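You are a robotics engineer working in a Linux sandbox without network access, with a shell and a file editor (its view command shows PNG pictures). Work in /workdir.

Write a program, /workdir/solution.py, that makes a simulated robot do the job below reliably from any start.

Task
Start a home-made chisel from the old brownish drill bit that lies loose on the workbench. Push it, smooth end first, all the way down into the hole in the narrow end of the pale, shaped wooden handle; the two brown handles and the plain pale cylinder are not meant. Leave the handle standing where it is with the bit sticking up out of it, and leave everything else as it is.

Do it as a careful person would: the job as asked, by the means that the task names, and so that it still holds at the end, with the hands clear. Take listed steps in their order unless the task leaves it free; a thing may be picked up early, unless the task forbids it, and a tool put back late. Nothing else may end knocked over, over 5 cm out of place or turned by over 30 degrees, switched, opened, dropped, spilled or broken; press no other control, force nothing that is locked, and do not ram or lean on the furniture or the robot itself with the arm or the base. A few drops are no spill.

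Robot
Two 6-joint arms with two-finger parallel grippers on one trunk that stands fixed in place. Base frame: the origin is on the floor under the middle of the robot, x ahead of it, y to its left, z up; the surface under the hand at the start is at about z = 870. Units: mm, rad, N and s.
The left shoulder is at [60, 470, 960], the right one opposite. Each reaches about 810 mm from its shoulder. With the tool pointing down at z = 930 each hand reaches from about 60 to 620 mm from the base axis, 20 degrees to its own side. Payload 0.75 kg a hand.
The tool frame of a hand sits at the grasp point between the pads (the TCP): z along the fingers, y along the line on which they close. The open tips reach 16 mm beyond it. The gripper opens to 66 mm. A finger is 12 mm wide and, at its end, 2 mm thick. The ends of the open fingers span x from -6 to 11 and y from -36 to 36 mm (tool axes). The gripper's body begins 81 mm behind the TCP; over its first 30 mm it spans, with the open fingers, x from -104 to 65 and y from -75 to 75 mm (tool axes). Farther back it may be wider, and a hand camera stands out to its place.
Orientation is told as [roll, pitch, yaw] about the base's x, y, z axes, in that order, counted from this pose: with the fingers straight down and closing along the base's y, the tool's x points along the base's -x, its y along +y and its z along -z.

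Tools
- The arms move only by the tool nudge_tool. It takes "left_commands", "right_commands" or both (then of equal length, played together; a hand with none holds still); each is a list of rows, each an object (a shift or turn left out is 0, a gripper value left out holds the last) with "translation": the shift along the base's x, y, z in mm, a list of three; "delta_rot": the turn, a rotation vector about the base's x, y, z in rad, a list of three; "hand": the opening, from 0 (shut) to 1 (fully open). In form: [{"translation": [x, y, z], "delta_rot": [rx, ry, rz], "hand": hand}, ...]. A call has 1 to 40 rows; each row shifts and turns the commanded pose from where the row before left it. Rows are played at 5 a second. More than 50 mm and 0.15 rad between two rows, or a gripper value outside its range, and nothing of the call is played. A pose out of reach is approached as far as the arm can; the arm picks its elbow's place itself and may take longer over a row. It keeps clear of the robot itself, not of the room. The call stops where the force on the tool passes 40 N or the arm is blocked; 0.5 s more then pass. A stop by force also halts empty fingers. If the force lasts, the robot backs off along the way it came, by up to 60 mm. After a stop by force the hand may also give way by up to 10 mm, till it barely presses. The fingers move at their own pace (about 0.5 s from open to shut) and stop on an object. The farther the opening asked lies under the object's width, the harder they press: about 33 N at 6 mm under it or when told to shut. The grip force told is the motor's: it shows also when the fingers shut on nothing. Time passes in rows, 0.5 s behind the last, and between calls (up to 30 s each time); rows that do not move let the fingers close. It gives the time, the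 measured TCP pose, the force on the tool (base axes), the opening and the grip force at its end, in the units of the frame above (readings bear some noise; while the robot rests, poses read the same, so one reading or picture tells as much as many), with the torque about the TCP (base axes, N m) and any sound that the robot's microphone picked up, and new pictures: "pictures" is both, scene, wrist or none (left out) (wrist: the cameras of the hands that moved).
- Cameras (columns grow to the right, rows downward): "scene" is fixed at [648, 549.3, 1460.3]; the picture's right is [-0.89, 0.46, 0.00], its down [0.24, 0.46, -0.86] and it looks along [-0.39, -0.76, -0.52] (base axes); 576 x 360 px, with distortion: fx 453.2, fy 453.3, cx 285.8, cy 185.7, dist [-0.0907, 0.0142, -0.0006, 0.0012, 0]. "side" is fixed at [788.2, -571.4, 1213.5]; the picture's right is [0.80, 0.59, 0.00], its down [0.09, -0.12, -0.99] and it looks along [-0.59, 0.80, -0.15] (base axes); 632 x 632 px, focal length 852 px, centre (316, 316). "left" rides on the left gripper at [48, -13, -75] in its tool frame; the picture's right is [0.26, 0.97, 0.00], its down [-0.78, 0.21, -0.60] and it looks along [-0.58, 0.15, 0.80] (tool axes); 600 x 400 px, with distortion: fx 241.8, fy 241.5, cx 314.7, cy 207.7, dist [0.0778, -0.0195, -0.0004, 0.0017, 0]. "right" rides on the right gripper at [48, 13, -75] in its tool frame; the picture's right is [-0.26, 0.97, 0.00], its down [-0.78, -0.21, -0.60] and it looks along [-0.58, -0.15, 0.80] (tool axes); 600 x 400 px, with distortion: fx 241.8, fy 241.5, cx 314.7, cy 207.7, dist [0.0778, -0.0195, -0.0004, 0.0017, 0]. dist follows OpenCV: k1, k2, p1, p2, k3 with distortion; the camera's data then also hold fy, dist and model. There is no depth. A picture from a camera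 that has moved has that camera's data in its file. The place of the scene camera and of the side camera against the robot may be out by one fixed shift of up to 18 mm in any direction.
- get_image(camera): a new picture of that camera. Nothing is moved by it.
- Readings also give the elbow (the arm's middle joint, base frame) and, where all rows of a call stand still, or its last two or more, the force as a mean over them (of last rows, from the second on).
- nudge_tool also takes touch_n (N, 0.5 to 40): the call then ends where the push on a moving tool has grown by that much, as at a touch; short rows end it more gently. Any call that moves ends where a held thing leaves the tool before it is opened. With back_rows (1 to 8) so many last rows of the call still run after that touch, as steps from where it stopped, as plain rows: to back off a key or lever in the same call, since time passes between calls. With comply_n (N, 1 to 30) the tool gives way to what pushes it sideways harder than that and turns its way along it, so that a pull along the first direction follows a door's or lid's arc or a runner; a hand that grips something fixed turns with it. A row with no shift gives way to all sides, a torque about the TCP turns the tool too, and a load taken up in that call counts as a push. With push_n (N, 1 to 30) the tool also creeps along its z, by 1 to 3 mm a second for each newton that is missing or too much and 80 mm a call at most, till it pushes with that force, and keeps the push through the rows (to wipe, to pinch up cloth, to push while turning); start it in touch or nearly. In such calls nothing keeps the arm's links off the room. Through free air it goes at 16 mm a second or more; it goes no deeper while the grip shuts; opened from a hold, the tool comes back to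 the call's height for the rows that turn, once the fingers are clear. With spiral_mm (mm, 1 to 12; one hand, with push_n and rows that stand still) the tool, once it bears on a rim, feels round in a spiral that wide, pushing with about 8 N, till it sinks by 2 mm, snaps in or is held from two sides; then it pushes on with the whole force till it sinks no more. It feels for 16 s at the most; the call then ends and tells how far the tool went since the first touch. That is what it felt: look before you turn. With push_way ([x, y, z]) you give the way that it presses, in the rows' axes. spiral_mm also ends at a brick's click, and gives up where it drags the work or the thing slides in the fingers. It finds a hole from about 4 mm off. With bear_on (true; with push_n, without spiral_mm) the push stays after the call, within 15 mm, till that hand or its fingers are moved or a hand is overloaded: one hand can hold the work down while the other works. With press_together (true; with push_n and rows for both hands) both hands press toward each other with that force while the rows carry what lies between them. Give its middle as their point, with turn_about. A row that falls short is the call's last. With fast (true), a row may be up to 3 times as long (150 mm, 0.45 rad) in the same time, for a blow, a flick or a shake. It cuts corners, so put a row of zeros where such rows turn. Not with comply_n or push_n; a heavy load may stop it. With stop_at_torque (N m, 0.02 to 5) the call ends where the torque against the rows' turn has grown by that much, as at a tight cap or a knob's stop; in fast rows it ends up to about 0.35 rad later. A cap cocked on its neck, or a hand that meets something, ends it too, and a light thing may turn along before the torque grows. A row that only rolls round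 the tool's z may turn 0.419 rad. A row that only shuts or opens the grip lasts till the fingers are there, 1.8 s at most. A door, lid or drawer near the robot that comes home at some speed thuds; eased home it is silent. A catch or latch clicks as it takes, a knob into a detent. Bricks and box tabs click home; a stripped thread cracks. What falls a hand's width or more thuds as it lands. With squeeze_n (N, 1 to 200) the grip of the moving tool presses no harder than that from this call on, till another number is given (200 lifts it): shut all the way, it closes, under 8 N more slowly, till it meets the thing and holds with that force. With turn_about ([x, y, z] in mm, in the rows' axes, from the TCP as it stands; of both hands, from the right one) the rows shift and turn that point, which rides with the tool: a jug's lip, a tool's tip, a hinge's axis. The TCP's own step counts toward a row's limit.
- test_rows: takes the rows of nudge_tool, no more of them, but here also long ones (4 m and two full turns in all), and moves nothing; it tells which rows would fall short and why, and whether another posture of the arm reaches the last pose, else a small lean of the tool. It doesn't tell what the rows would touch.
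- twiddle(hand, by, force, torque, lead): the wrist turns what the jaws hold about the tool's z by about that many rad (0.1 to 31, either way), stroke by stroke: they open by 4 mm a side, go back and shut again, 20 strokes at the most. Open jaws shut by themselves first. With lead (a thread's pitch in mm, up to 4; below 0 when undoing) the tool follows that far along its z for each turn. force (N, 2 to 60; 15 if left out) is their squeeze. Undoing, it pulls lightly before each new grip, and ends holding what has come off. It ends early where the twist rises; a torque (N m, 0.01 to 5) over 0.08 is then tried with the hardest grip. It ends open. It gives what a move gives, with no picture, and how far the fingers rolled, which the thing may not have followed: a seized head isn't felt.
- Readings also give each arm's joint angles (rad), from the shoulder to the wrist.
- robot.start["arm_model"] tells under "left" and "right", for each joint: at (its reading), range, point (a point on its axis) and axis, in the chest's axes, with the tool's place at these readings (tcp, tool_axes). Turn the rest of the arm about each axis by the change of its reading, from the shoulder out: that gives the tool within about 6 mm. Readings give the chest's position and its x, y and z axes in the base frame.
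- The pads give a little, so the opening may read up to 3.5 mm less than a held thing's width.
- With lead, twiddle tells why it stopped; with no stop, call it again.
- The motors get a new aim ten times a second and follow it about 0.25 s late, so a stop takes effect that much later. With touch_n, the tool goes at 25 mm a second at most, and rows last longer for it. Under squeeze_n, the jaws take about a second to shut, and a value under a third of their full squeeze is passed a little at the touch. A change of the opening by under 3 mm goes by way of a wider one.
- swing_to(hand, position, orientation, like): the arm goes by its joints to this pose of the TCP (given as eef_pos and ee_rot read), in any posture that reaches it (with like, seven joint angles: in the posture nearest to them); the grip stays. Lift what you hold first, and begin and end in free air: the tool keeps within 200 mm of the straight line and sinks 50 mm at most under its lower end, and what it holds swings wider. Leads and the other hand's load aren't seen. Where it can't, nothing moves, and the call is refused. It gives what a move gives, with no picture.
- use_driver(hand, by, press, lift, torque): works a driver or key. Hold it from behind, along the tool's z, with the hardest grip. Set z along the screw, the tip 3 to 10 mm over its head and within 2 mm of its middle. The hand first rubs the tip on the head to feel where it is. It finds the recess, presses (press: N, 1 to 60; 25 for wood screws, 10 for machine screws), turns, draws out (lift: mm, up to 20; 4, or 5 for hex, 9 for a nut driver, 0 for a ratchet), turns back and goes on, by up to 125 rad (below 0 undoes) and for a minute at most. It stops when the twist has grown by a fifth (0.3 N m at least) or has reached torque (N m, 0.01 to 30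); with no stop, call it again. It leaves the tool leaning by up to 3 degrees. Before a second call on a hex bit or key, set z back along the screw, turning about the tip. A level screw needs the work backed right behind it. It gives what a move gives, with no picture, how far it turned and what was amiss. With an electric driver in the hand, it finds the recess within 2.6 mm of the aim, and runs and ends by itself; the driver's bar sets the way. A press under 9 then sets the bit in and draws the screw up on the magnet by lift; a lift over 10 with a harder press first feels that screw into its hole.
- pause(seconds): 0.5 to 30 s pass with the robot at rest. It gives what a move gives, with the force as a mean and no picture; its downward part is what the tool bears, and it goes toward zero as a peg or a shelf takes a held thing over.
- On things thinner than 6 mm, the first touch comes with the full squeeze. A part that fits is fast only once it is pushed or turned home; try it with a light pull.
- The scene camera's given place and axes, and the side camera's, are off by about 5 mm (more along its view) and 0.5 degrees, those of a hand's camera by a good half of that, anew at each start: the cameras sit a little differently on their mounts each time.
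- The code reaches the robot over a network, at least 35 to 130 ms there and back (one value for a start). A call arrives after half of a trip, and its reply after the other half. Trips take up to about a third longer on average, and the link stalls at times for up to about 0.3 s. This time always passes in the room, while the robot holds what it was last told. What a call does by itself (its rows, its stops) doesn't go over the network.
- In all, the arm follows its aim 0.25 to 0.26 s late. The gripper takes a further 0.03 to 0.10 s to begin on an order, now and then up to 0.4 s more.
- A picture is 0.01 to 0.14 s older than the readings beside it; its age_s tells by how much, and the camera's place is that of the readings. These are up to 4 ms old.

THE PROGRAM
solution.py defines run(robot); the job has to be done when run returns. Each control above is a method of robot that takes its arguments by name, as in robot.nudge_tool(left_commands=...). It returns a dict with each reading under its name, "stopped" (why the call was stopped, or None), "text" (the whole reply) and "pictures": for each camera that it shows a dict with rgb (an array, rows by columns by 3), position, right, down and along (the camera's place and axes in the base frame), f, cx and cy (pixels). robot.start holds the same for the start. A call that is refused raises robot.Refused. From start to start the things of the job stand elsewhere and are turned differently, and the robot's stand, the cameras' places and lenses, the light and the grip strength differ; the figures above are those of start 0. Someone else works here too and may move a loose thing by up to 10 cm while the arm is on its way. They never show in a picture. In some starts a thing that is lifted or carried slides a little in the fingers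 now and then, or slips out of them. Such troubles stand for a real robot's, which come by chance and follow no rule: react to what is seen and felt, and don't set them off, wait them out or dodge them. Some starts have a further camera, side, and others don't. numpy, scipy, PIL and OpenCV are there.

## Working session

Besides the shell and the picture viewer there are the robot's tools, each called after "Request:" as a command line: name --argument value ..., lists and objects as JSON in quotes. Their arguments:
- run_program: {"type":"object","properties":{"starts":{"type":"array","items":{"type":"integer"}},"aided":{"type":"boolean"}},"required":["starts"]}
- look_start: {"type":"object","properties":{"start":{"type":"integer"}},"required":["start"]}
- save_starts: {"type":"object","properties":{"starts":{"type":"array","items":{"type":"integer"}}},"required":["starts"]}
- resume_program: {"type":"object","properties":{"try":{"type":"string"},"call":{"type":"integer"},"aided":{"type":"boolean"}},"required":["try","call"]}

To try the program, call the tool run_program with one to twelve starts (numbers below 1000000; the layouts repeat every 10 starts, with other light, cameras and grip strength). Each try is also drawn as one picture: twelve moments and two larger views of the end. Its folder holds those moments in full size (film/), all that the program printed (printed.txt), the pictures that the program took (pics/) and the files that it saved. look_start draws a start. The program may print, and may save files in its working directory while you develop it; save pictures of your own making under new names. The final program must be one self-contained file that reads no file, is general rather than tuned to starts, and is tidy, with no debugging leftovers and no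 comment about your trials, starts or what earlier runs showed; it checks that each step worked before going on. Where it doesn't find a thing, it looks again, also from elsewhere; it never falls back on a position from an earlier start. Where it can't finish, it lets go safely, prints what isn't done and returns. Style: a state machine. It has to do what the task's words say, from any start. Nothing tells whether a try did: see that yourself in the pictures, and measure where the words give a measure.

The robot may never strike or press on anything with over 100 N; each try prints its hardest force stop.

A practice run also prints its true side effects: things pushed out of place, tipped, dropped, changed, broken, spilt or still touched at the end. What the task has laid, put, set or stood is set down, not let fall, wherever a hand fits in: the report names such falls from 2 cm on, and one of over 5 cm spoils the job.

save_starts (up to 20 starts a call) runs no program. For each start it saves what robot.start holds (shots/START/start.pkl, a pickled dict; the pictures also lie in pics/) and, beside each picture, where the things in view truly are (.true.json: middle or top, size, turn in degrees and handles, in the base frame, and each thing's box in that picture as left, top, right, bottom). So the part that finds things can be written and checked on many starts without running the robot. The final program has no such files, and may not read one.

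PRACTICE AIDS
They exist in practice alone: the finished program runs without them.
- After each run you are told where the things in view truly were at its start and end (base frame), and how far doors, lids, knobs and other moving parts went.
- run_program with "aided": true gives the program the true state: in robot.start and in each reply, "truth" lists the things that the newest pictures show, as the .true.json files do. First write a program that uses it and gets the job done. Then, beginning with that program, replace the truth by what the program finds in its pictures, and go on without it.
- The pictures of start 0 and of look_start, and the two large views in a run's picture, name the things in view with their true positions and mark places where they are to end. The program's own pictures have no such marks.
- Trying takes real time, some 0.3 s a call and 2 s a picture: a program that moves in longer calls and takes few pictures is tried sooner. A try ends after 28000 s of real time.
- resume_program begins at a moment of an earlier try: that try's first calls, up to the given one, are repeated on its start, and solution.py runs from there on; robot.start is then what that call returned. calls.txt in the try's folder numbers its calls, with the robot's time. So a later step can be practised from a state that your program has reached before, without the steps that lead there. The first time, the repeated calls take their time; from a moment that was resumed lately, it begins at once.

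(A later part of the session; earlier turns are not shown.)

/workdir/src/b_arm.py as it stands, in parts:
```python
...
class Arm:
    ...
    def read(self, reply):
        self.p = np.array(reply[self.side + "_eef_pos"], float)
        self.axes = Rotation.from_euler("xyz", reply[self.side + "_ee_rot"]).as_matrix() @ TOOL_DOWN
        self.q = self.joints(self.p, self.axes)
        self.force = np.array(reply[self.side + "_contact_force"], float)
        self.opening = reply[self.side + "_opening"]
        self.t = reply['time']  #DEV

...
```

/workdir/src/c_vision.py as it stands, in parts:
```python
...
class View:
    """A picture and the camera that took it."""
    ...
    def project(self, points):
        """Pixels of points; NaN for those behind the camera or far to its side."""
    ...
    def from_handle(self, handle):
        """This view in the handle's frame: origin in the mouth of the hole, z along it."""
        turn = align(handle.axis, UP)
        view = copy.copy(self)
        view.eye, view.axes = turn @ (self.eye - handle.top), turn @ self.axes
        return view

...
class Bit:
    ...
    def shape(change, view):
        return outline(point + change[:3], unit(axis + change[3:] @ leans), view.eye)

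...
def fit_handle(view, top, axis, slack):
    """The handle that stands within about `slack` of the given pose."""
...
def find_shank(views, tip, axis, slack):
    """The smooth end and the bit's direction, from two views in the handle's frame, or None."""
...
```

```bash
cd /workdir; ls runs/013_start0; head -130 runs/013_start0/trace.txt | cut -c1-210
```

```text
calls.txt
film
film.png
log.pkl
pics
printed.txt
solution.py
trace.txt
== begin t=0.0 cpu=1 [old 371 70 874 y-27 t0] [ash 555 -50 940 y-90 t0]
== survey t=1.7 cpu=1 [old 371 70 874 y-27 t0] [ash 555 -50 940 y-90 t0]
    bar [357.9  59.7 874. ] 155 len 113.0 w 9.0 own -0.80 0.22 rough 0.017 0.174 ground -0.06 around 0.12 [0.11, -0.13]
    bar [544.3 -55.7 874. ] 80 len 170.5 w 9.5 own -0.45 0.07 rough 0.023 0.012 ground -0.94 around 0.36 [-0.56, -1.27]
    bar [ 742.8 -161.8  874. ] 90 len 81.0 w 7.5 own -1.07 0.03 rough 0.030 0.040 ground -0.60 around 0.21 [-0.13, 0.72]
    bar [ 545.9 -225.6  874. ] 82 len 187.5 w 11.0 own -0.48 0.21 rough 0.014 0.015 ground -0.67 around 0.32 [0.54, -0.44]
    bar [ 545.3 -229.2  874. ] 82 len 193.5 w 11.0 own -0.49 0.22 rough 0.013 0.014 ground -0.65 around 0.31 []
    bar [544.2 -56.  874. ] 79 len 170.5 w 9.5 own -0.45 0.07 rough 0.023 0.012 ground -0.94 around 0.35 [-0.54, -1.25]
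    handle [ 549.4 -136.2 1018.3] 0.80 outline 0.94 rim 0.00 hole 1.02 tint 0.06 bright -0.88
    handle [ 653.9 -117.8  989. ] 0.77 outline 0.58 rim 0.33 hole 0.80 tint 0.14 bright -0.36
    handle [539.3 -85.6 996.8] 0.68 outline 0.54 rim 1.00 hole 0.27 tint -0.02 bright -0.95
    handle [ 546.5 -158.2 1012.6] 0.52 outline 0.74 rim 0.38 hole 1.02 tint 0.06 bright -0.85
    handle [ 652.3 -139.7 1002.8] 0.43 outline 0.52 rim 0.00 hole 0.69 tint 0.14 bright -0.35
    bar [372.5  57.6 874. ] 154 len 88.0 w 9.5 own -0.72 0.21 rough 0.085 0.237 ground -0.06 around 0.05 [1.9, -0.08]
    bar [372.7  57.5 874. ] 154 len 88.0 w 10.0 own -0.72 0.21 rough 0.085 0.238 ground -0.06 around 0.05 [1.9, -0.08]
    bar [492.1  14.5 874. ] 29 len 63.0 w 11.5 own -0.48 -0.11 rough 0.073 0.009 ground -1.48 around 0.06 [-0.11, 0.52]
    bar [232.  -94.2 874. ] 84 len 56.5 w 6.5 own -0.47 0.11 rough 0.087 0.069 ground -1.43 around 0.08 [0.47, -0.49]
    bar [372.5  57.6 874. ] 154 len 88.0 w 9.5 own -0.72 0.21 rough 0.085 0.236 ground -0.06 around 0.05 [1.9, -0.08]
    bar [ 653.3 -162.2  874. ] 174 len 176.0 w 12.0 own -0.26 0.08 rough 0.005 0.007 ground -0.56 around 0.22 [0.36, -1.21]
    handle [ 580.  -140.5 1008.6] 0.77 outline 0.98 rim 0.00 hole 1.01 tint 0.03 bright -0.65
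    handle [ 573.7  -58.5 1006.7] 0.74 outline 0.94 rim 1.00 hole 0.43 tint 0.13 bright -0.32
    bar [380.6  71.5 874. ] 155 len 117.0 w 8.5 own -0.58 0.17 rough 0.022 0.135 ground -0.05 around 0.07 [0.15, -0.13]
    bar [185.9 309.3 874. ] 92 len 191.5 w 6.5 own -0.67 0.26 rough 0.008 0.007 ground -0.70 around 0.23 []
    bar [186.2 297.  874. ] 91 len 166.0 w 6.0 own -0.66 0.26 rough 0.007 0.008 ground -0.71 around 0.22 [1.07, 0.87]
    bar [495.8 -79.6 874. ] 133 len 167.0 w 20.5 own -0.56 -0.06 rough 0.010 0.017 ground -1.46 around 0.33 [0.73, -0.44]
    bar [380.5  71.6 874. ] 155 len 117.5 w 8.5 own -0.58 0.17 rough 0.022 0.134 ground -0.05 around 0.07 [0.15, -0.14]
    bar [380.6  71.5 874. ] 155 len 117.0 w 8.5 own -0.58 0.17 rough 0.022 0.135 ground -0.05 around 0.07 [0.15, -0.13]
    handle [ 682.5  -37.6 1024.8] 0.85 outline 0.58 rim 0.38 hole 1.14 tint 0.14 bright -0.23
    handle [ 577.3  -37.6 1012.6] 0.69 outline 0.46 rim 0.17 hole 1.01 tint 0.12 bright -0.22
    handle [ 708.2  -53.  1017.5] 0.66 outline 0.29 rim 0.33 hole 0.86 tint 0.14 bright -0.21
    handle [ 589.9  -41.8 1028.7] 0.50 outline 0.37 rim 0.00 hole 1.11 tint 0.07 bright -0.21
    handle [ 679.5  -51.  1009.4] 0.45 outline 0.41 rim 0.00 hole 1.02 tint 0.14 bright -0.24
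    bar [361.7  77.9 874. ] 153 len 126.0 w 8.0 own -0.91 0.24 rough 0.024 0.166 ground -0.07 around 0.09 [0.1, -0.06]
    bar [ 230.2 -108.2  874. ] 90 len 188.0 w 9.5 own -2.03 0.30 rough 0.020 0.023 ground -0.44 around 0.47 [0.99, 1.03]
    bar [230.5 293.9 874. ] 90 len 200.0 w 9.5 own -2.07 0.35 rough 0.028 0.039 ground -0.46 around 0.56 []
    bar [230.4  15.7 874. ] 90 len 200.0 w 9.5 own -2.11 0.28 rough 0.024 0.027 ground -0.41 around 0.44 []
    bar [230.4 197.3 874. ] 90 len 200.0 w 9.5 own -2.09 0.33 rough 0.026 0.030 ground -0.45 around 0.50 []
    bar [230.3 -42.  874. ] 90 len 200.0 w 9.5 own -2.07 0.29 rough 0.023 0.026 ground -0.41 around 0.44 []
    handle [ 526.2   15.2 1001.7] 0.78 outline 0.42 rim 0.00 hole 1.00 tint 0.15 bright -0.92
    handle [ 549.2  -44.7 1016.1] 0.64 outline 0.72 rim 0.67 hole 0.13 tint 0.15 bright -0.93
    handle [ 502.7   60.1 1005.9] 0.46 outline 0.32 rim 0.00 hole 0.98 tint 0.15 bright -0.93
    handle [ 505.   -32.9 1022.5] 0.43 outline 0.33 rim 0.00 hole 0.99 tint 0.04 bright -1.19
   stock (array([357.9,  59.7, 874. ]), 335) mouths [array([ 573.7,  -58.5, 1010. ])] posts [[549.0, 11.0], [549.0, -151.0], [660.0, -94.0], [549.0, -76.0], [724.0, -73.0], [527.0, 80.0], [533.0, -37.0], [240.0
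   grasp 3.8 right 8 0.22 0 20
== approach t=1.7 cpu=9 [old 371 70 874 y-27 t0] [ash 555 -50 940 y-90 t0]
   left t=13.0 travel [ 300.  400. 1150.] err [-5.   0.8  4.4] q [-17.  -8.  81.   0. 107. -16.] lag [-7. 21.  2.  3.  2. -6.] F [12.6 -5.1 12.2]
   right t=16.0 travel [ 295.1   32.9 1047.9] err [ 1.6 -1.6  3.6] q [68. 41. 39. -9. 83. 94.] lag [-5.  4. 14.  5.  5. -9.] F [ -7.2 -19.4  -7.4]
    bar [382.1  58.3 874. ] 154 len 115.5 w 8.5 own -0.75 0.21 rough 0.020 0.207 ground -0.02 around 0.13 [0.24, -0.23]
    bar [604.3  96.7 874. ] 1 len 76.0 w 12.5 own -1.19 -0.08 rough 0.059 0.017 ground -1.33 around 0.06 [0.16, 0.62]
    bar [603.   96.6 874. ] 181 len 73.5 w 12.0 own -1.19 -0.08 rough 0.016 0.060 ground -1.32 around 0.06 [0.62, 0.16]
    bar [382.2  58.2 874. ] 154 len 116.0 w 8.5 own -0.75 0.21 rough 0.020 0.208 ground -0.02 around 0.13 [0.24, -0.23]
    bar [382.3  58.2 874. ] 154 len 116.0 w 8.5 own -0.75 0.21 rough 0.020 0.208 ground -0.02 around 0.13 [0.24, -0.23]
    bar [201.9 -60.8 874. ] 90 len 72.5 w 9.0 own -0.51 0.34 rough 0.008 0.005 ground -1.11 around 0.29 [1.01, 1.06]
    handle [ 572.9 -139.1 1018.4] 0.78 outline 1.00 rim 0.00 hole 1.07 tint 0.03 bright -0.52
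    handle [ 616.6 -163.8 1006.4] 0.75 outline 0.70 rim 0.04 hole 1.09 tint 0.04 bright -0.50
    handle [ 587.2  -66.2 1021.3] 0.70 outline 0.67 rim 0.12 hole 0.81 tint 0.13 bright -0.16
    handle [ 666.6  -47.4 1028.8] 0.69 outline 0.58 rim 0.38 hole 0.85 tint 0.14 bright -0.21
    handle [ 630.3 -174.5 1023.1] 0.66 outline 0.45 rim 0.08 hole 0.97 tint 0.03 bright -0.50
    handle [ 617.3  -77.2 1015.5] 0.58 outline 0.57 rim 0.50 hole 1.07 tint 0.13 bright -0.16
    bar [357.6  59.7 874. ] 155 len 112.5 w 9.0 own -0.73 0.21 rough 0.017 0.192 ground -0.07 around 0.19 [0.21, -0.34]
    bar [ 742.8 -161.6  874. ] 90 len 81.5 w 7.5 own -1.05 0.03 rough 0.027 0.043 ground -0.51 around 0.22 [-0.13, 0.74]
    bar [544.3 -55.7 874. ] 79 len 170.5 w 10.0 own -0.41 0.07 rough 0.024 0.013 ground -0.90 around 0.40 [-0.71, -1.4]
    bar [ 545.8 -225.8  874. ] 82 len 187.0 w 10.5 own -0.51 0.21 rough 0.014 0.015 ground -0.55 around 0.39 [0.45, -0.4]
    bar [ 545.3 -229.5  874. ] 82 len 193.5 w 10.5 own -0.52 0.22 rough 0.012 0.014 ground -0.53 around 0.38 []
    bar [544.1 -55.8 874. ] 79 len 171.0 w 10.0 own -0.41 0.07 rough 0.024 0.013 ground -0.89 around 0.39 [-0.72, -1.42]
    handle [ 548.8 -140.9 1015.4] 0.79 outline 0.95 rim 0.00 hole 1.02 tint 0.06 bright -0.79
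    handle [ 654.1 -113.8  992.1] 0.77 outline 0.54 rim 0.33 hole 0.81 tint 0.14 bright -0.28
    handle [539.1 -87.5 995.4] 0.69 outline 0.44 rim 1.00 hole 0.29 tint -0.02 bright -0.86
    handle [ 546.4 -156.6 1013.6] 0.52 outline 0.71 rim 0.33 hole 1.03 tint 0.05 bright -0.77
    handle [ 652.1 -138.7 1004.3] 0.43 outline 0.52 rim 0.00 hole 0.67 tint 0.14 bright -0.28
   stock (array([382.3,  58.2, 874. ]), 334) mouths [] posts [[579.0, 20.0], [588.0, -148.0], [630.0, -172.0], [639.0, 17.0], [579.0, -64.0], [705.0, -61.0], [672.0, -196.0], [627.0, -79.0], [527.0, 80.0], [533
   grasp 2.8 right 8 0.22 0 20
== descend t=16.0 cpu=13 [old 371 70 874 y-27 t0] [ash 555 -50 940 y-90 t0]
   right t=21.9 travel [344.3  54.1 958.7] err [-0.5  0.3  1.6] q [64. 54. 33. -8. 79. 92.] lag [ 3.  4. 21. -6. -3.  5.] F [-12.6 -24.3  -5. ]
    bar [379.5  60.8 874. ] 153 len 116.0 w 9.0 own -0.74 0.23 rough 0.018 0.232 ground -0.01 around 0.18 [0.29, -0.27]
    bar [379.4  60.8 874. ] 153 len 115.5 w 9.0 own -0.75 0.23 rough 0.018 0.232 ground -0.01 around 0.18 [0.29, -0.26]
    bar [379.6  60.7 874. ] 153 len 115.5 w 9.0 own -0.74 0.23 rough 0.018 0.232 ground -0.01 around 0.18 [0.29, -0.26]
   seen (array([379.6,  60.7, 874. ]), 333, np.float64(115.5), np.float32(13.0))
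   right t=23.8 travel [352.1  63.8 915.5] err [-0.5 -0.3  2.3] q [64. 59. 32. -8. 75. 93.] lag [ 0.  4. 18.  6.  3. -3.] F [-14.  -28.3  -3.8]
    bar [378.5  61.8 874. ] 153 len 117.0 w 9.0 own -0.80 0.25 rough 0.019 0.230 ground -0.08 around 0.27 [0.23, -0.35]
    bar [378.6  61.8 874. ] 153 len 117.0 w 9.0 own -0.80 0.25 rough 0.019 0.230 ground -0.08 around 0.27 [0.23, -0.35]
    bar [378.6  61.8 874. ] 153 len 117.0 w 9.0 own -0.80 0.25 rough 0.019 0.230 ground -0.08 around 0.27 [0.23, -0.35]
    bar [452.7  99.4 874. ] 177 len 112.5 w 6.5 own -0.46 -0.03 rough 0.016 0.027 ground -1.27 around 1.08 [0.73, -2.73]
    bar [358.2 -14.  874. ] 107 len 87.5 w 6.5 own -0.19 -0.03 rough 0.020 0.035 ground -1.44 around 1.23 [0.62, -7.77]
   seen (array([378.6,  61.8, 874. ]), 333, np.float64(117.0), np.float32(12.3))
== pick t=23.8 cpu=13 [old 371 70 874 y-27 t0] [ash 555 -50 940 y-90 t0]
     press -12.8 [1.3 1.5 0.5] F [-15.8 -31.9  -4.1] lag [ 1.  9.  9. -2.  4. -1.]
     press -11.6 [0.4 2.4 0.4] F [ 3.4 10.1  5.7] lag [ 2. 12. -3.  1.  6. -1.]
     press -5.0 [-1.4 -0.5 -0.4] F [ 5.8 14.6  5.5] lag [ 1. 13.  6.  4. -3. -2.]
     press -4.5 [-0.8 -1.1 -0.3] F [-12.  -23.5  -1.4] lag [ 3.  2. 19.  2. -3. -1.]
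     press -0.6 [ 0.  -0.5 -0.1] F [ -9.9 -19.1  -0.3] lag [ 3.  6. 14.  1.  2. -0.]
     press 0.4 [1.  0.3 0.3] F [ -8.9 -16.5   0.7] lag [ 2.  4. 11.  0.  5.  1.]
     press 0.7 [1.1 0.5 0.3] F [-13.2 -23.8   4.1] lag [ 1. -1. 11.  0.  5.  2.]
     press 0.8 [1.3 0.7 0.4] F [-16.6 -33.1   3.4] lag [ 1. -4.  7.  0.  7.  3.]
   gripped 6.5 [ 1.4  0.7 -0.7] [old 370 68 874 y-27 t2] [ash 555 -50 940 y-90 t0]
   right t=37.0 travel [344.3  60.8 944.4] err [-0.5 -2.5 -6. ] q [65. 57. 31. -8. 79. 93.] lag [-3. 46. 14.  2. -8. -1.] F [11.6 23.2 -0.4]
   right t=39.5 travel [ 309.3   31.3 1066.3] err [-0.5 -0.2  2.4] q [67. 44. 32. -9. 88. 94.] lag [ 1. 43. 12. -0. -3.  5.] F [14.1 31.1 11.8]
== carry t=39.5 cpu=13 [old 321 29 1058 y-27 t12] [ash 555 -50 940 y-90 t0]
   right t=53.6 travel [ 447.   -98.5 1158.8] err [-1.4 -1.   2.6] q [ 58.  14.  89. -93.  40. -79.] lag [ 5. 40. -5. 17.  8.  2.] F [ 8.6 16.3  0.8]
== spot t=53.6 cpu=14 [old 460 -99 1145 y156 t87] [ash 555 -50 940 y-90 t0]
   stations ['az -63 [  0 -15 115] cost 0.0 sight -46', 'az -68 [-35  22 102] cost 0.9 sight -83']
   left t=60.5 travel [ 544.8   68.9 1140.3] err [-1.8  1.4  2.4] q [ -29.   35.   52.  -51.   46. -122.] lag [ 4. -0. 25. -1.  2. 10.] F [-17.2  11.   -6.1]
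    handle [ 653.2  -36.1 1035.3] 0.89 outline 0.59 rim 0.00 hole 1.00 tint 0.14 bright -0.41
    handle [ 554.8  -56.1 1003.6] 0.88 outline 0.89 rim 1.00 hole 0.40 tint 0.14 bright -0.35
   stock None mouths [array([ 554.8,  -56.1, 1010. ])] posts [[667.0, -50.0], [556.0, -53.0], [562.0, 28.0], [559.0, -152.0], [630.0, -172.0], [639.0, 17.0], [672.0, -196.0], [627.0, -79.0], [527.0, 80.0], [240
   stations ['az -58 [  0 -15 115] cost 0.0 sight -41', 'az -70 [-35  22 102] cost 0.8 sight -86']
   left t=65.0 travel [ 499.2   31.1 1062.6] err [-0.7  0.6 -1.7] q [-41.  32.  66. -28.  31. -55.] lag [ 2. 12. -1. -1.  8.  4.] F [ 6.4 -3.9  6.9]
== hover t=65.0 cpu=15 [old 459 -101 1145 y157 t87] [ash 555 -50 940 y-90 t0]
   right t=67.1 travel [ 542.5  -60.  1133.8] err [-0.5 -0.1 -0.1] q [ 50.  32.  68. -91.  32. -83.] lag [  4.  10.   8.  23.   9. -15.] F [-14.5 -13.9  -4.1]
    see [ 550.2  -57.5 1007.5] [-0.2 -1.6] outline 0.96 rim 1.00 hole 0.53 tint 0.15 bright -0.30
   left t=73.4 travel [ 549.    24.1 1085.1] err [-1.9  0.1  2.9] q [ -33.   43.   50.  -54.   42. -117.] lag [-4.  3. 15. 16. -1. -8.] F [-20.4  11.5  -5.3]
    see [ 552.8  -56.1 1005.7] [-0.3 -0.4] outline 0.88 rim 1.00 hole 0.42 tint 0.14 bright -0.44
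    shank 1.20 prior [-1.4  0.2 44.8] rough [ -2.4 -10.8  50.8] fit [-2.56, -9.93, 51.08] tilt [ 3.3 -1. ] ['1.00/0.87', '0.56/0.98']
    mouth [ 552.5  -45.  1003.8] along [0.995, 0.026, -0.1] [old 557 -60 1118 y156 t87] [ash 555 -50 940 y-90 t0]
   right t=76.0 travel [ 540.1  -48.8 1110.1] err [-0.8 -0.4  0.4] q [  51.   35.   71. -103.   35.  -71.] lag [-2.  6.  3. -4. -5. 11.] F [1. 0. 3.]
== align t=76.0 cpu=16 [old 554 -51 1095 y131 t90] [ash 555 -50 940 y-90 t0]
     sink 16 [ 0.5  0.8 19. ] lag [-2.  9. -5.  8. -8.  1.]
     sink 16 [-0.3 -0.7 14.5] lag [-2. 10. -5. 17. -5. -6.]
    see [ 553.   -57.2 1004.4] [-0.5 -0.3] outline 0.88 rim 1.00 hole 0.41 tint 0.14 bright -0.43
   left t=81.9 travel [ 496.9   42.2 1056.4] err [-0.1  1.5 -1.4] q [-40.  31.  69. -31.  29. -52.] lag [ 4. 45. -2. -1.  9. -3.] F [ 18.8 -14.2   2.9]
    see [ 549.7  -57.5 1008.1] [-0.2 -1.5] outline 0.99 rim 1.00 hole 0.53 tint 0.14 bright -0.31
    shank 1.44 prior [-0.3 -0.7 14.5] rough [ 2.7 -5.2  9. ] fit [3.68, -5.75, 8.32] tilt [ 1.8 -1.1] ['0.44/0.63', '1.00/0.98']
    shank 1.45 prior [-0.3 -0.7 14.5] rough [ 1.7 -4.7  9.5] fit [3.31, -5.39, 8.5] tilt [ 2.8 -2.6] ['0.44/0.58', '1.00/0.95']
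    mouth [ 545.5  -36.5 1010. ] along [0.994, 0.085, -0.072] [old 555 -51 1079 y175 t89] [ash 555 -50 940 y-90 t0]
     sink 6 [-0.2 -0.2  7.8] lag [-3.  6. -4. 18. -8. -3.]
     sink 6 [-0.5  0.2  5.6] lag [ -3.   5.  -0.  13. -10.   1.]
    see [ 549.9  -57.8 1008. ] [-0.1 -1.6] outline 0.96 rim 1.00 hole 0.50 tint 0.14 bright -0.31
   left t=90.8 travel [ 539.7   43.7 1085.1] err [-1.3 -0.6  3.5] q [ -32.   39.   56.  -57.   42. -112.] lag [-4.  7.  8. 15.  2. -5.] F [-21.1  10.5  -4.8]
    see [ 553.1  -59.3 1002. ] [-0.2 -1.8] outline 0.86 rim 0.79 hole 0.47 tint 0.13 bright -0.43
    shank 1.40 prior [-0.5  0.2  5.6] rough [-1.   1.2  0.6] fit [-0.12, 0.01, -0.98] tilt [ 2.5 -0.7] ['1.00/0.71', '1.00/0.48']
```

View /workdir/runs/013_start0/film.png

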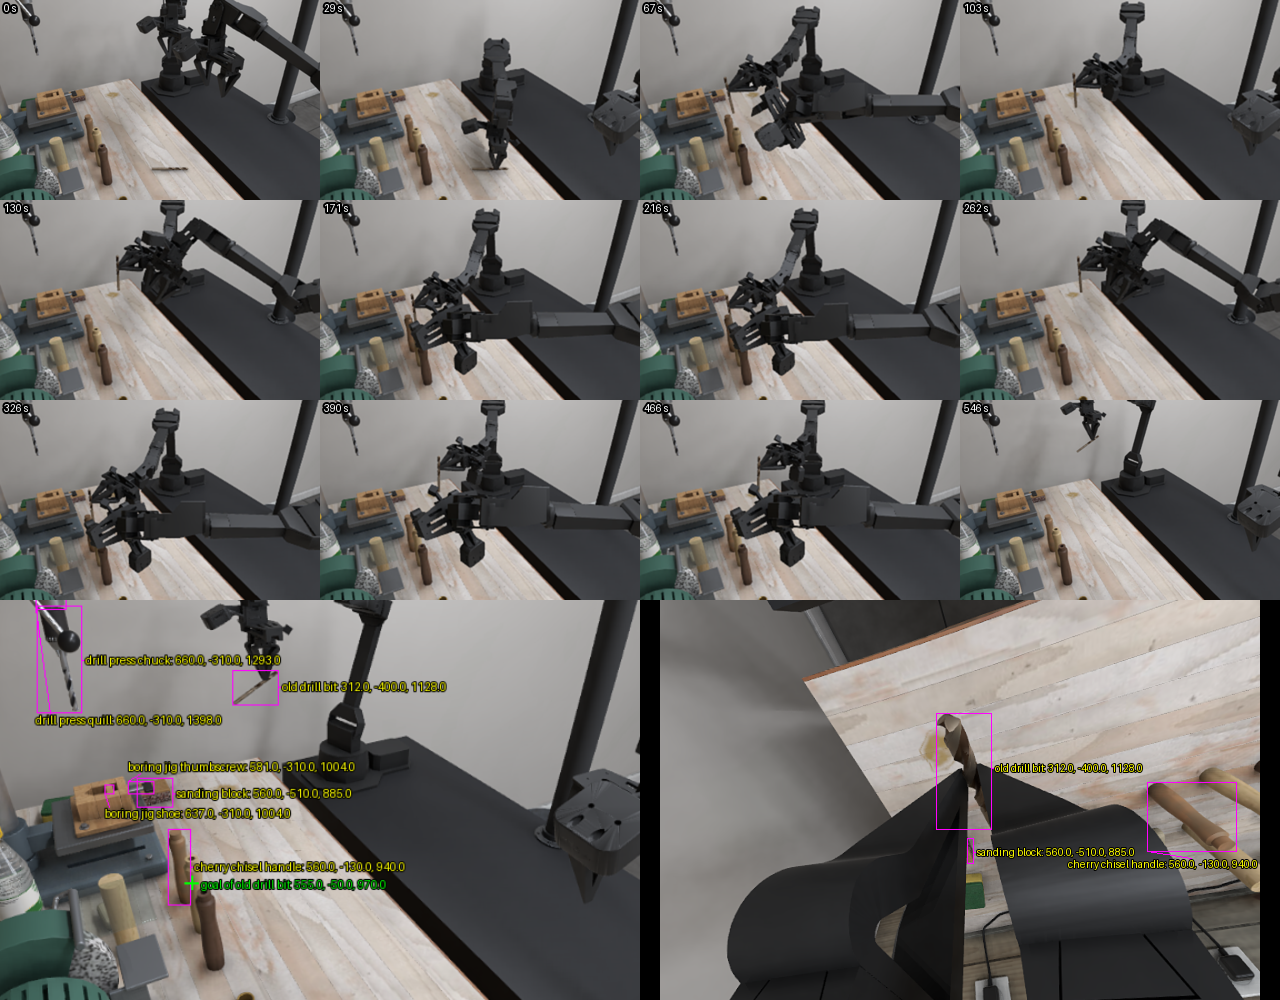

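```bash
cd /workdir/src; cat > tools.py <<'E'
import os; os.chdir('/workdir/src')
for f in ('a_head','b_arm','c_vision','d_job'): exec(open(f+'.py').read())
import glob,sys
def load(run): return pickle.load(open(glob.glob(f'/workdir/runs/{run}*/log.pkl')[0],'rb'))
def draw(view,fits,z=4,box=None,pad=15):
    im=cv2.resize(view.picture['rgb'][...,::-1],None,fx=z,fy=z,interpolation=cv2.INTER_CUBIC)
    for uv,n,off,good in fits:
        for p,m,o,g in zip(uv,n,off,good):
            if not np.isfinite(p).all(): continue
            a=(p+.5)*z-.5; e=(p+o*m+.5)*z-.5
            cv2.circle(im,tuple(np.round(a*16).astype(int)),16,(255,0,0),-1,cv2.LINE_AA,4)
            if g>0.3: cv2.circle(im,tuple(np.round(e*16).astype(int)),16,(0,0,255),-1,cv2.LINE_AA,4)
    if box is None:
        uv=np.concatenate([f[0] for f in fits]); box=(np.maximum(np.nanmin(uv,0)-pad,0),np.nanmax(uv,0)+pad)
    lo,hi=np.array(box)*z
    return im[int(lo[1]):int(hi[1]),int(lo[0]):int(hi[0])]
def hcat(ims):
    h=max(i.shape[0] for i in ims); return np.hstack([np.pad(i,((0,h-i.shape[0]),(0,4),(0,0))) for i in ims])
def vcat(ims):
    w=max(i.shape[1] for i in ims); return np.vstack([np.pad(i,((0,4),(0,w-i.shape[1]),(0,0))) for i in ims])
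def measures(run):
    sees=[]
    for e in load(run):
        if e[0]=='see': sees.append(e)
        if e[0]=='measure': yield sees[-2:],e[1:]
def upright(view,im):
    d=view.project(np.array([0,0,10.]))-view.project(np.zeros(3))
    if abs(d[0])>abs(d[1]): im=np.rot90(im,1 if d[0]>0 else -1)
    return im
E
cat > t_meas.py <<'E'
exec(open('/workdir/src/tools.py').read())
run=sys.argv[1]; which=list(map(int,sys.argv[2:])); ims=[]; raw=[]
for k,(sees,(tip,axis,slack)) in enumerate(measures(run)):
    if k not in which: continue
    V=[];F=[]
    for _,pic,top,ax in sees:
        v=View(pic); h=fit_handle(v,top,ax,4); F.append(v.fit); V.append(v.from_handle(h)); raw.append(pic['rgb'][...,::-1])
    find_shank(V,tip,axis,slack)
    ims+=[upright(v,draw(v,[f,v.fit],4)) for v,f in zip(V,F)]
cv2.imwrite('/workdir/view/a.png',hcat(ims)); cv2.imwrite('/workdir/view/b.png',vcat([hcat(raw[i:i+2]) for i in range(0,min(4,len(raw)),2)]))
E
python3 t_meas.py 013 0 1 2
```

```text
    shank 1.21 prior [-1.4  0.2 44.8] rough [ -2.4 -10.8  50.8] fit [-2.54, -9.94, 51.04] tilt [ 3.3 -1.1] ['1.00/0.87', '0.56/0.98']
    shank 1.44 prior [-0.3 -0.7 14.5] rough [ 2.7 -5.2  9. ] fit [3.69, -5.76, 8.34] tilt [ 1.9 -1.1] ['0.44/0.65', '1.00/0.97']
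    shank 1.39 prior [-0.5  0.2  5.6] rough [-1.   1.2  0.6] fit [-0.1, 0.09, -0.97] tilt [ 2.5 -0.8] ['1.00/0.69', '1.00/0.50']
```

View /workdir/view/a.png

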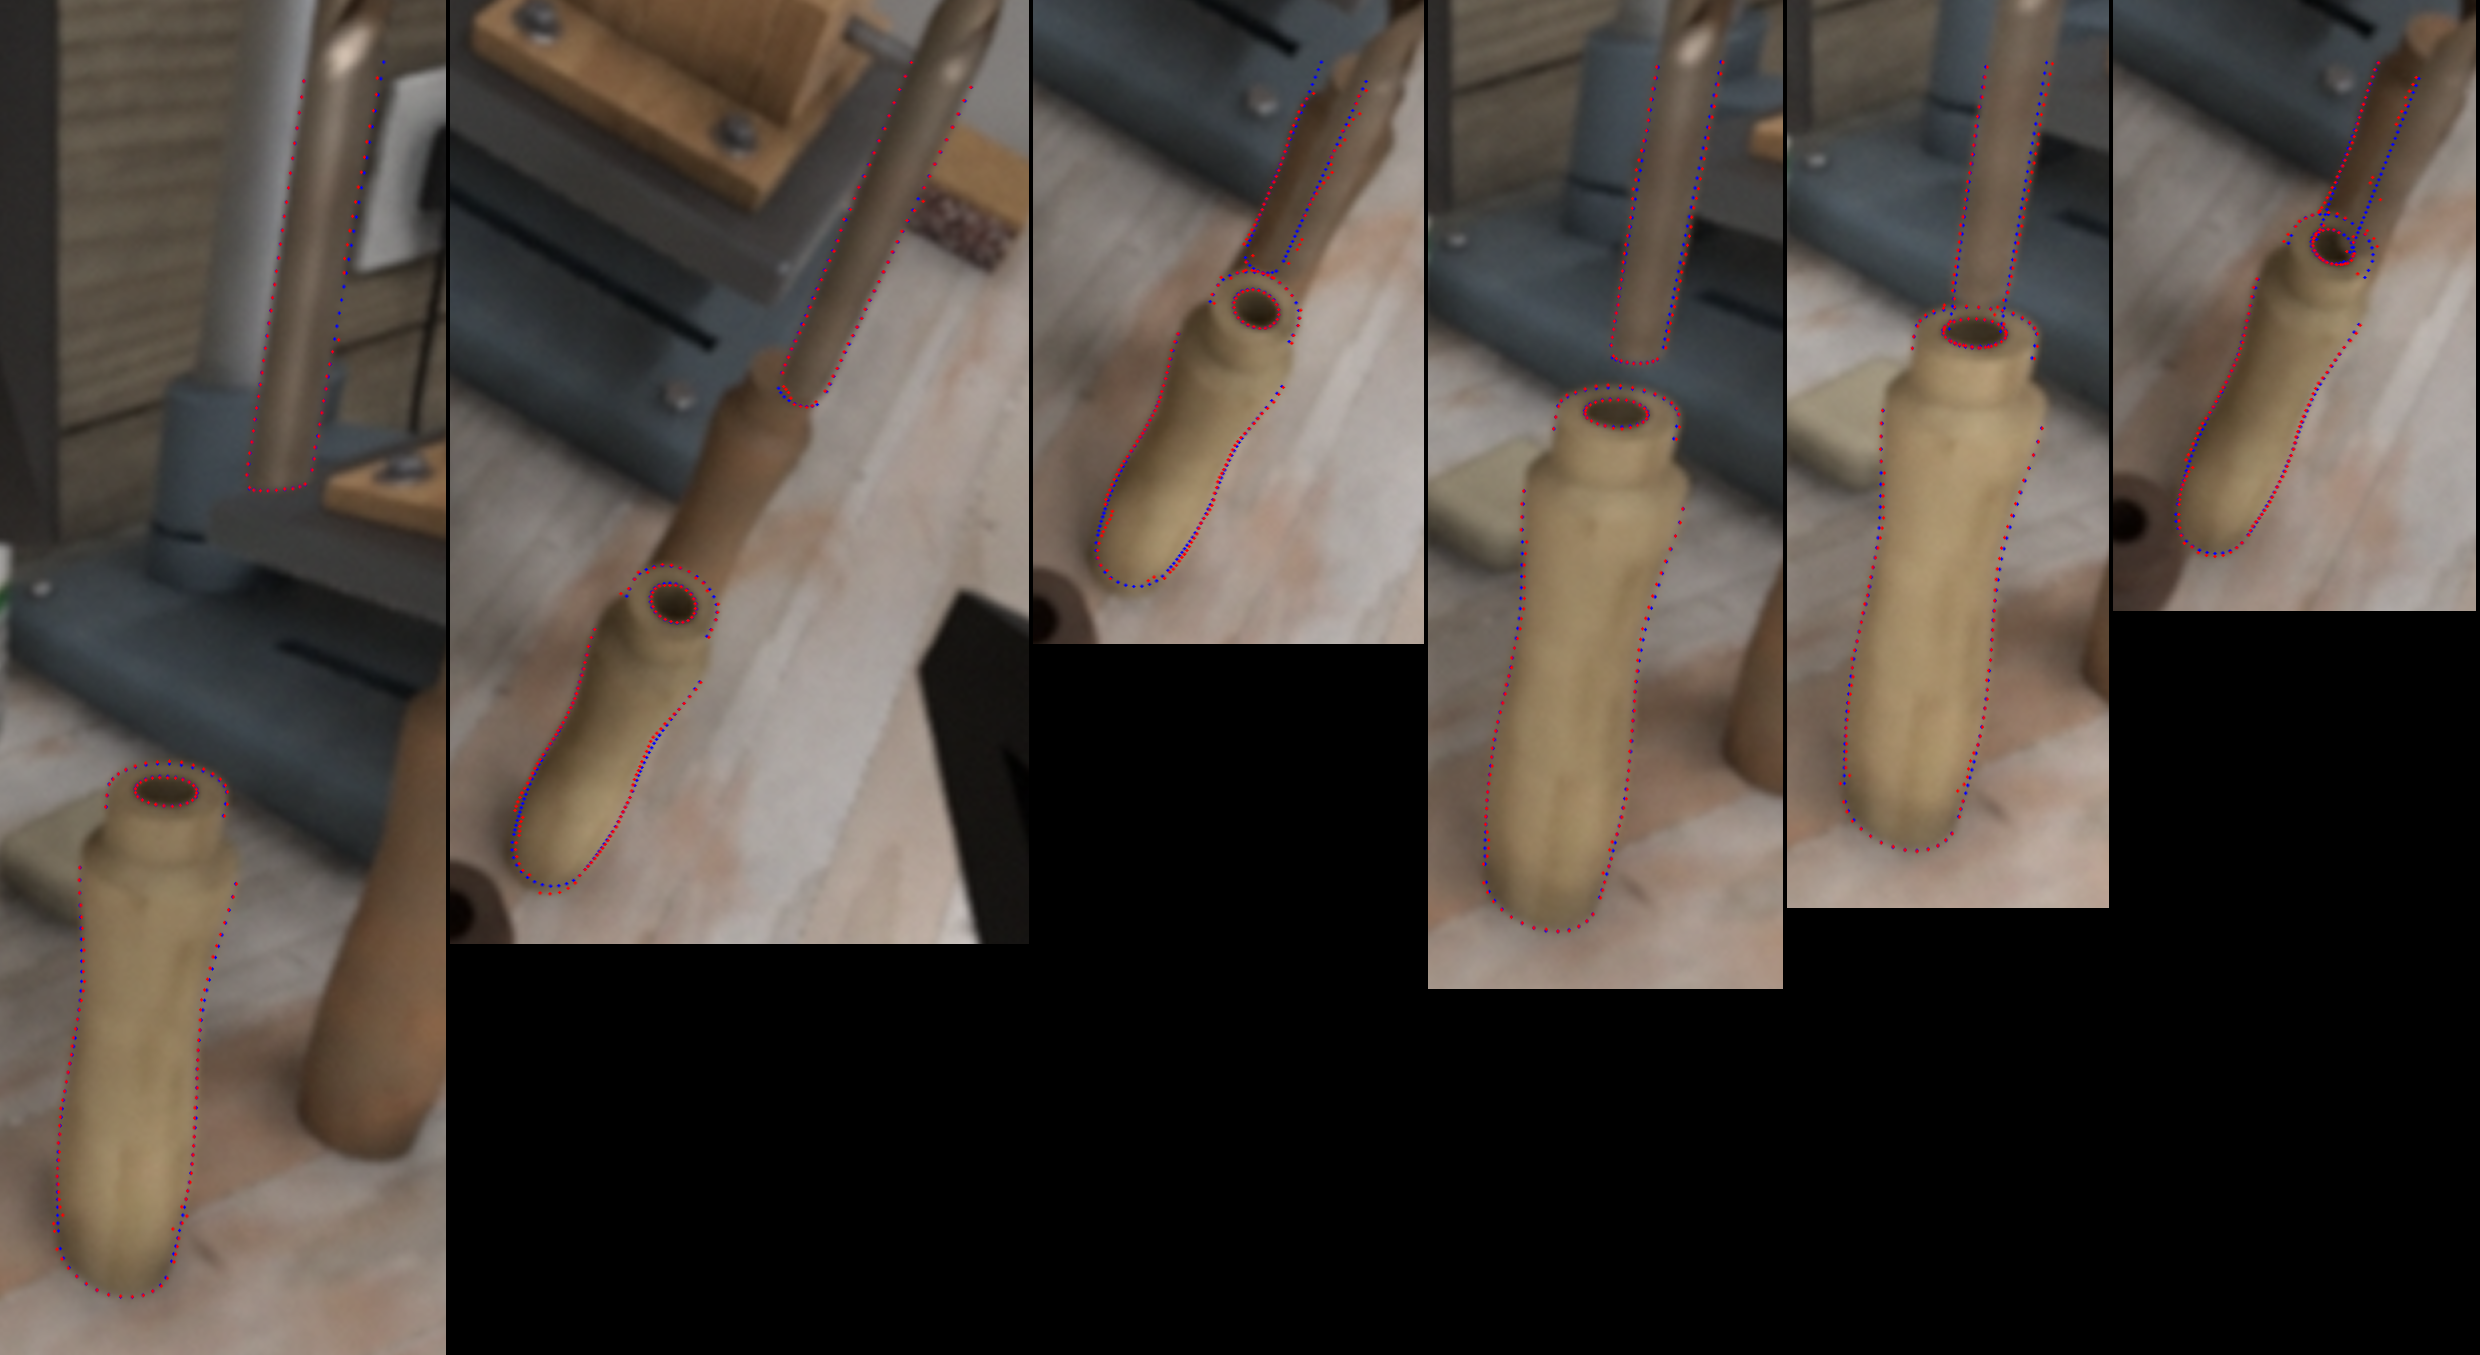

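View /workdir/view/b.png

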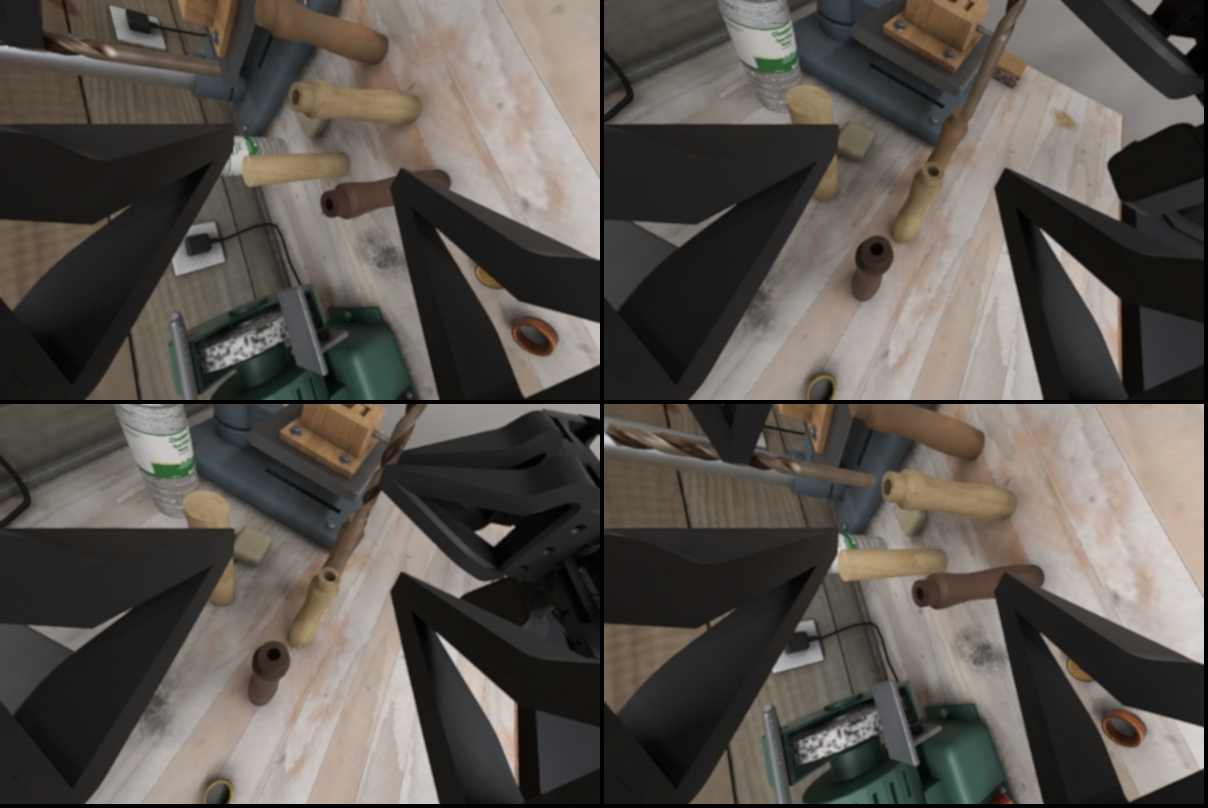

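```bash
cd /workdir; grep -v "^    bar\|^    handle" runs/013_start0/trace.txt | sed -n '62,400p' | grep -n "STOP\|==\|stations\|grasp" | cut -c1-200 | head -50; grep -B4 -A3 STOP runs/013_start0/trace.txt | cut -c1-260
```

```text
3:== survey t=112.2 cpu=20 [old 308 -397 1141 y1 t5] [ash 555 -50 940 y-90 t0]
6:== carry t=120.0 cpu=24 [old 307 -397 1141 y0 t5] [ash 555 -50 940 y-90 t0]
8:== spot t=130.9 cpu=24 [old 456 -103 1145 y-38 t92] [ash 555 -50 940 y-90 t0]
9:   stations ['az -58 [  0 -15 115] cost 0.0 sight -41', 'az -70 [-35  22 102] cost 0.1 sight -86']
12:   stations ['az -58 [  0 -15 115] cost 0.0 sight -41', 'az -70 [-35  22 102] cost 0.8 sight -86']
14:== hover t=143.4 cpu=25 [old 457 -102 1147 y-35 t92] [ash 555 -50 940 y-90 t0]
22:== align t=154.2 cpu=26 [old 556 -50 1097 y126 t90] [ash 555 -50 940 y-90 t0]
53:== enter t=186.8 cpu=30 [old 545 -42 1071 y-45 t93] [ash 555 -50 940 y-90 t0]
63:== align t=195.8 cpu=30 [old 544 -37 1090 y-54 t93] [ash 555 -50 940 y-90 t0]
89:== withdraw t=223.3 cpu=34 [old 565 -60 1067 y124 t89] [ash 556 -51 940 y-90 t1]
94:== survey t=242.7 cpu=34 [old 308 -397 1141 y1 t7] [ash 555 -50 940 y-90 t0]
97:== carry t=251.6 cpu=40 [old 308 -397 1143 y1 t7] [ash 555 -50 940 y-90 t0]
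99:== spot t=261.8 cpu=40 [old 454 -96 1143 y72 t91] [ash 555 -50 940 y-90 t0]
100:   stations ['az -58 [  0 -15 115] cost 0.0 sight -41', 'az -70 [-35  22 102] cost 0.2 sight -86']
103:   stations ['az -58 [  0 -15 115] cost 0.0 sight -41', 'az -70 [-35  22 102] cost 0.7 sight -86']
105:== hover t=274.1 cpu=41 [old 455 -95 1144 y69 t92] [ash 555 -50 940 y-90 t0]
113:== align t=285.2 cpu=42 [old 554 -49 1095 y150 t90] [ash 555 -50 940 y-90 t0]
146:== enter t=316.8 cpu=47 [old 560 -56 1067 y129 t89] [ash 556 -51 940 y-91 t1]
156:== align t=325.6 cpu=47 [old 556 -52 1085 y-46 t91] [ash 555 -50 940 y-91 t0]
174:== withdraw t=344.3 cpu=49 [old 558 -54 1070 y-41 t91] [ash 555 -50 940 y-91 t0]
179:== survey t=364.5 cpu=49 [old 310 -397 1140 y1 t8] [ash 555 -50 940 y-91 t0]
182:== carry t=372.4 cpu=54 [old 309 -397 1142 y1 t7] [ash 555 -50 940 y-91 t0]
184:== spot t=382.0 cpu=54 [old 455 -98 1146 y-1 t94] [ash 555 -50 940 y-91 t0]
185:   stations ['az -58 [  0 -15 115] cost 0.0 sight -41', 'az -70 [-35  22 102] cost 0.1 sight -86']
188:   stations ['az -58 [  0 -15 115] cost 0.0 sight -41', 'az -70 [-35  22 102] cost 0.8 sight -86']
190:== hover t=394.4 cpu=55 [old 456 -96 1145 y-2 t94] [ash 555 -50 940 y-91 t0]
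198:== align t=405.1 cpu=56 [old 553 -49 1094 y136 t90] [ash 555 -50 940 y-91 t0]
214:== withdraw t=419.8 cpu=59 [old 550 -45 1075 y156 t89] [ash 555 -50 940 y-91 t0]
219:== survey t=440.0 cpu=59 [old 309 -397 1136 y1 t18] [ash 555 -50 940 y-91 t0]
222:== carry t=447.8 cpu=63 [old 308 -398 1135 y1 t18] [ash 555 -50 940 y-91 t0]
224:== spot t=457.6 cpu=63 [old 457 -96 1145 y31 t98] [ash 555 -50 940 y-91 t0]
225:   stations ['az -58 [  0 -15 115] cost 0.0 sight -41', 'az -70 [-35  22 102] cost 0.1 sight -86']
228:   stations ['az -58 [  0 -15 115] cost 0.0 sight -41', 'az -70 [-35  22 102] cost 0.8 sight -86']
230:== hover t=470.0 cpu=64 [old 458 -93 1144 y29 t98] [ash 555 -50 940 y-91 t0]
238:== align t=481.1 cpu=66 [old 554 -50 1094 y121 t90] [ash 555 -50 940 y-91 t0]
247:== withdraw t=487.9 cpu=67 [old 554 -49 1078 y125 t90] [ash 555 -50 940 y-91 t0]
252:== survey t=508.6 cpu=68 [old 311 -396 1134 y1 t18] [ash 555 -50 940 y-91 t0]
255:== carry t=516.7 cpu=72 [old 310 -396 1133 y1 t19] [ash 555 -50 940 y-91 t0]
257:== spot t=528.9 cpu=73 [old 457 -96 1144 y74 t92] [ash 555 -50 940 y-91 t0]
258:   stations ['az -58 [  0 -15 115] cost 0.0 sight -41', 'az -70 [-35  22 102] cost 0.8 sight -86']
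259:   STOP left stopped in row 4 (left hand): the force on the tool passed its limit at 40 N (the readings are from after the stop); the commanded pose is now the measured one [ 408.9   19.6 1128.5] 
261:== withdraw t=530.6 cpu=73 [old 456 -93 1142 y71 t92] [ash 555 -50 940 y-91 t0]
264:== survey t=546.3 cpu=74 [old 312 -400 1128 y1 t28] [ash 555 -50 940 y-91 t0]
== carry t=516.7 cpu=72 [old 310 -396 1133 y1 t19] [ash 555 -50 940 y-91 t0]
   right t=528.9 travel [ 439.1  -94.1 1161.3] err [ 2.3 -4.9  7.3] q [  58.   14.   80.  -67.   42. -104.] lag [-6.  1.  6. 14.  8.  8.] F [ -8.3 -14.   -3.6]
== spot t=528.9 cpu=73 [old 457 -96 1144 y74 t92] [ash 555 -50 940 y-91 t0]
   stations ['az -58 [  0 -15 115] cost 0.0 sight -41', 'az -70 [-35  22 102] cost 0.8 sight -86']
   STOP left stopped in row 4 (left hand): the force on the tool passed its limit at 40 N (the readings are from after the stop); the commanded pose is now the measured one [ 408.9   19.6 1128.5] [ -8.9  19.4 -10.6] [-1.1  0.8  0.4  0.5  1.6 -1.1]
spot: Stopped stopped in row 4 (left hand): the force on the tool passed its limit at 40 N (the readings are from after the stop); the commanded pose is now the measured one
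== withdraw t=530.6 cpu=73 [old 456 -93 1142 y71 t92] [ash 555 -50 940 y-91 t0]
   left t=535.8 travel [ 300.  400. 1150.] err [-5.7  1.5 14.4] q [-16.  -9.  79.  -1. 108. -16.] lag [  5.  18. -30.  -2.  11.   4.] F [12.8 -5.2  8.5]
```

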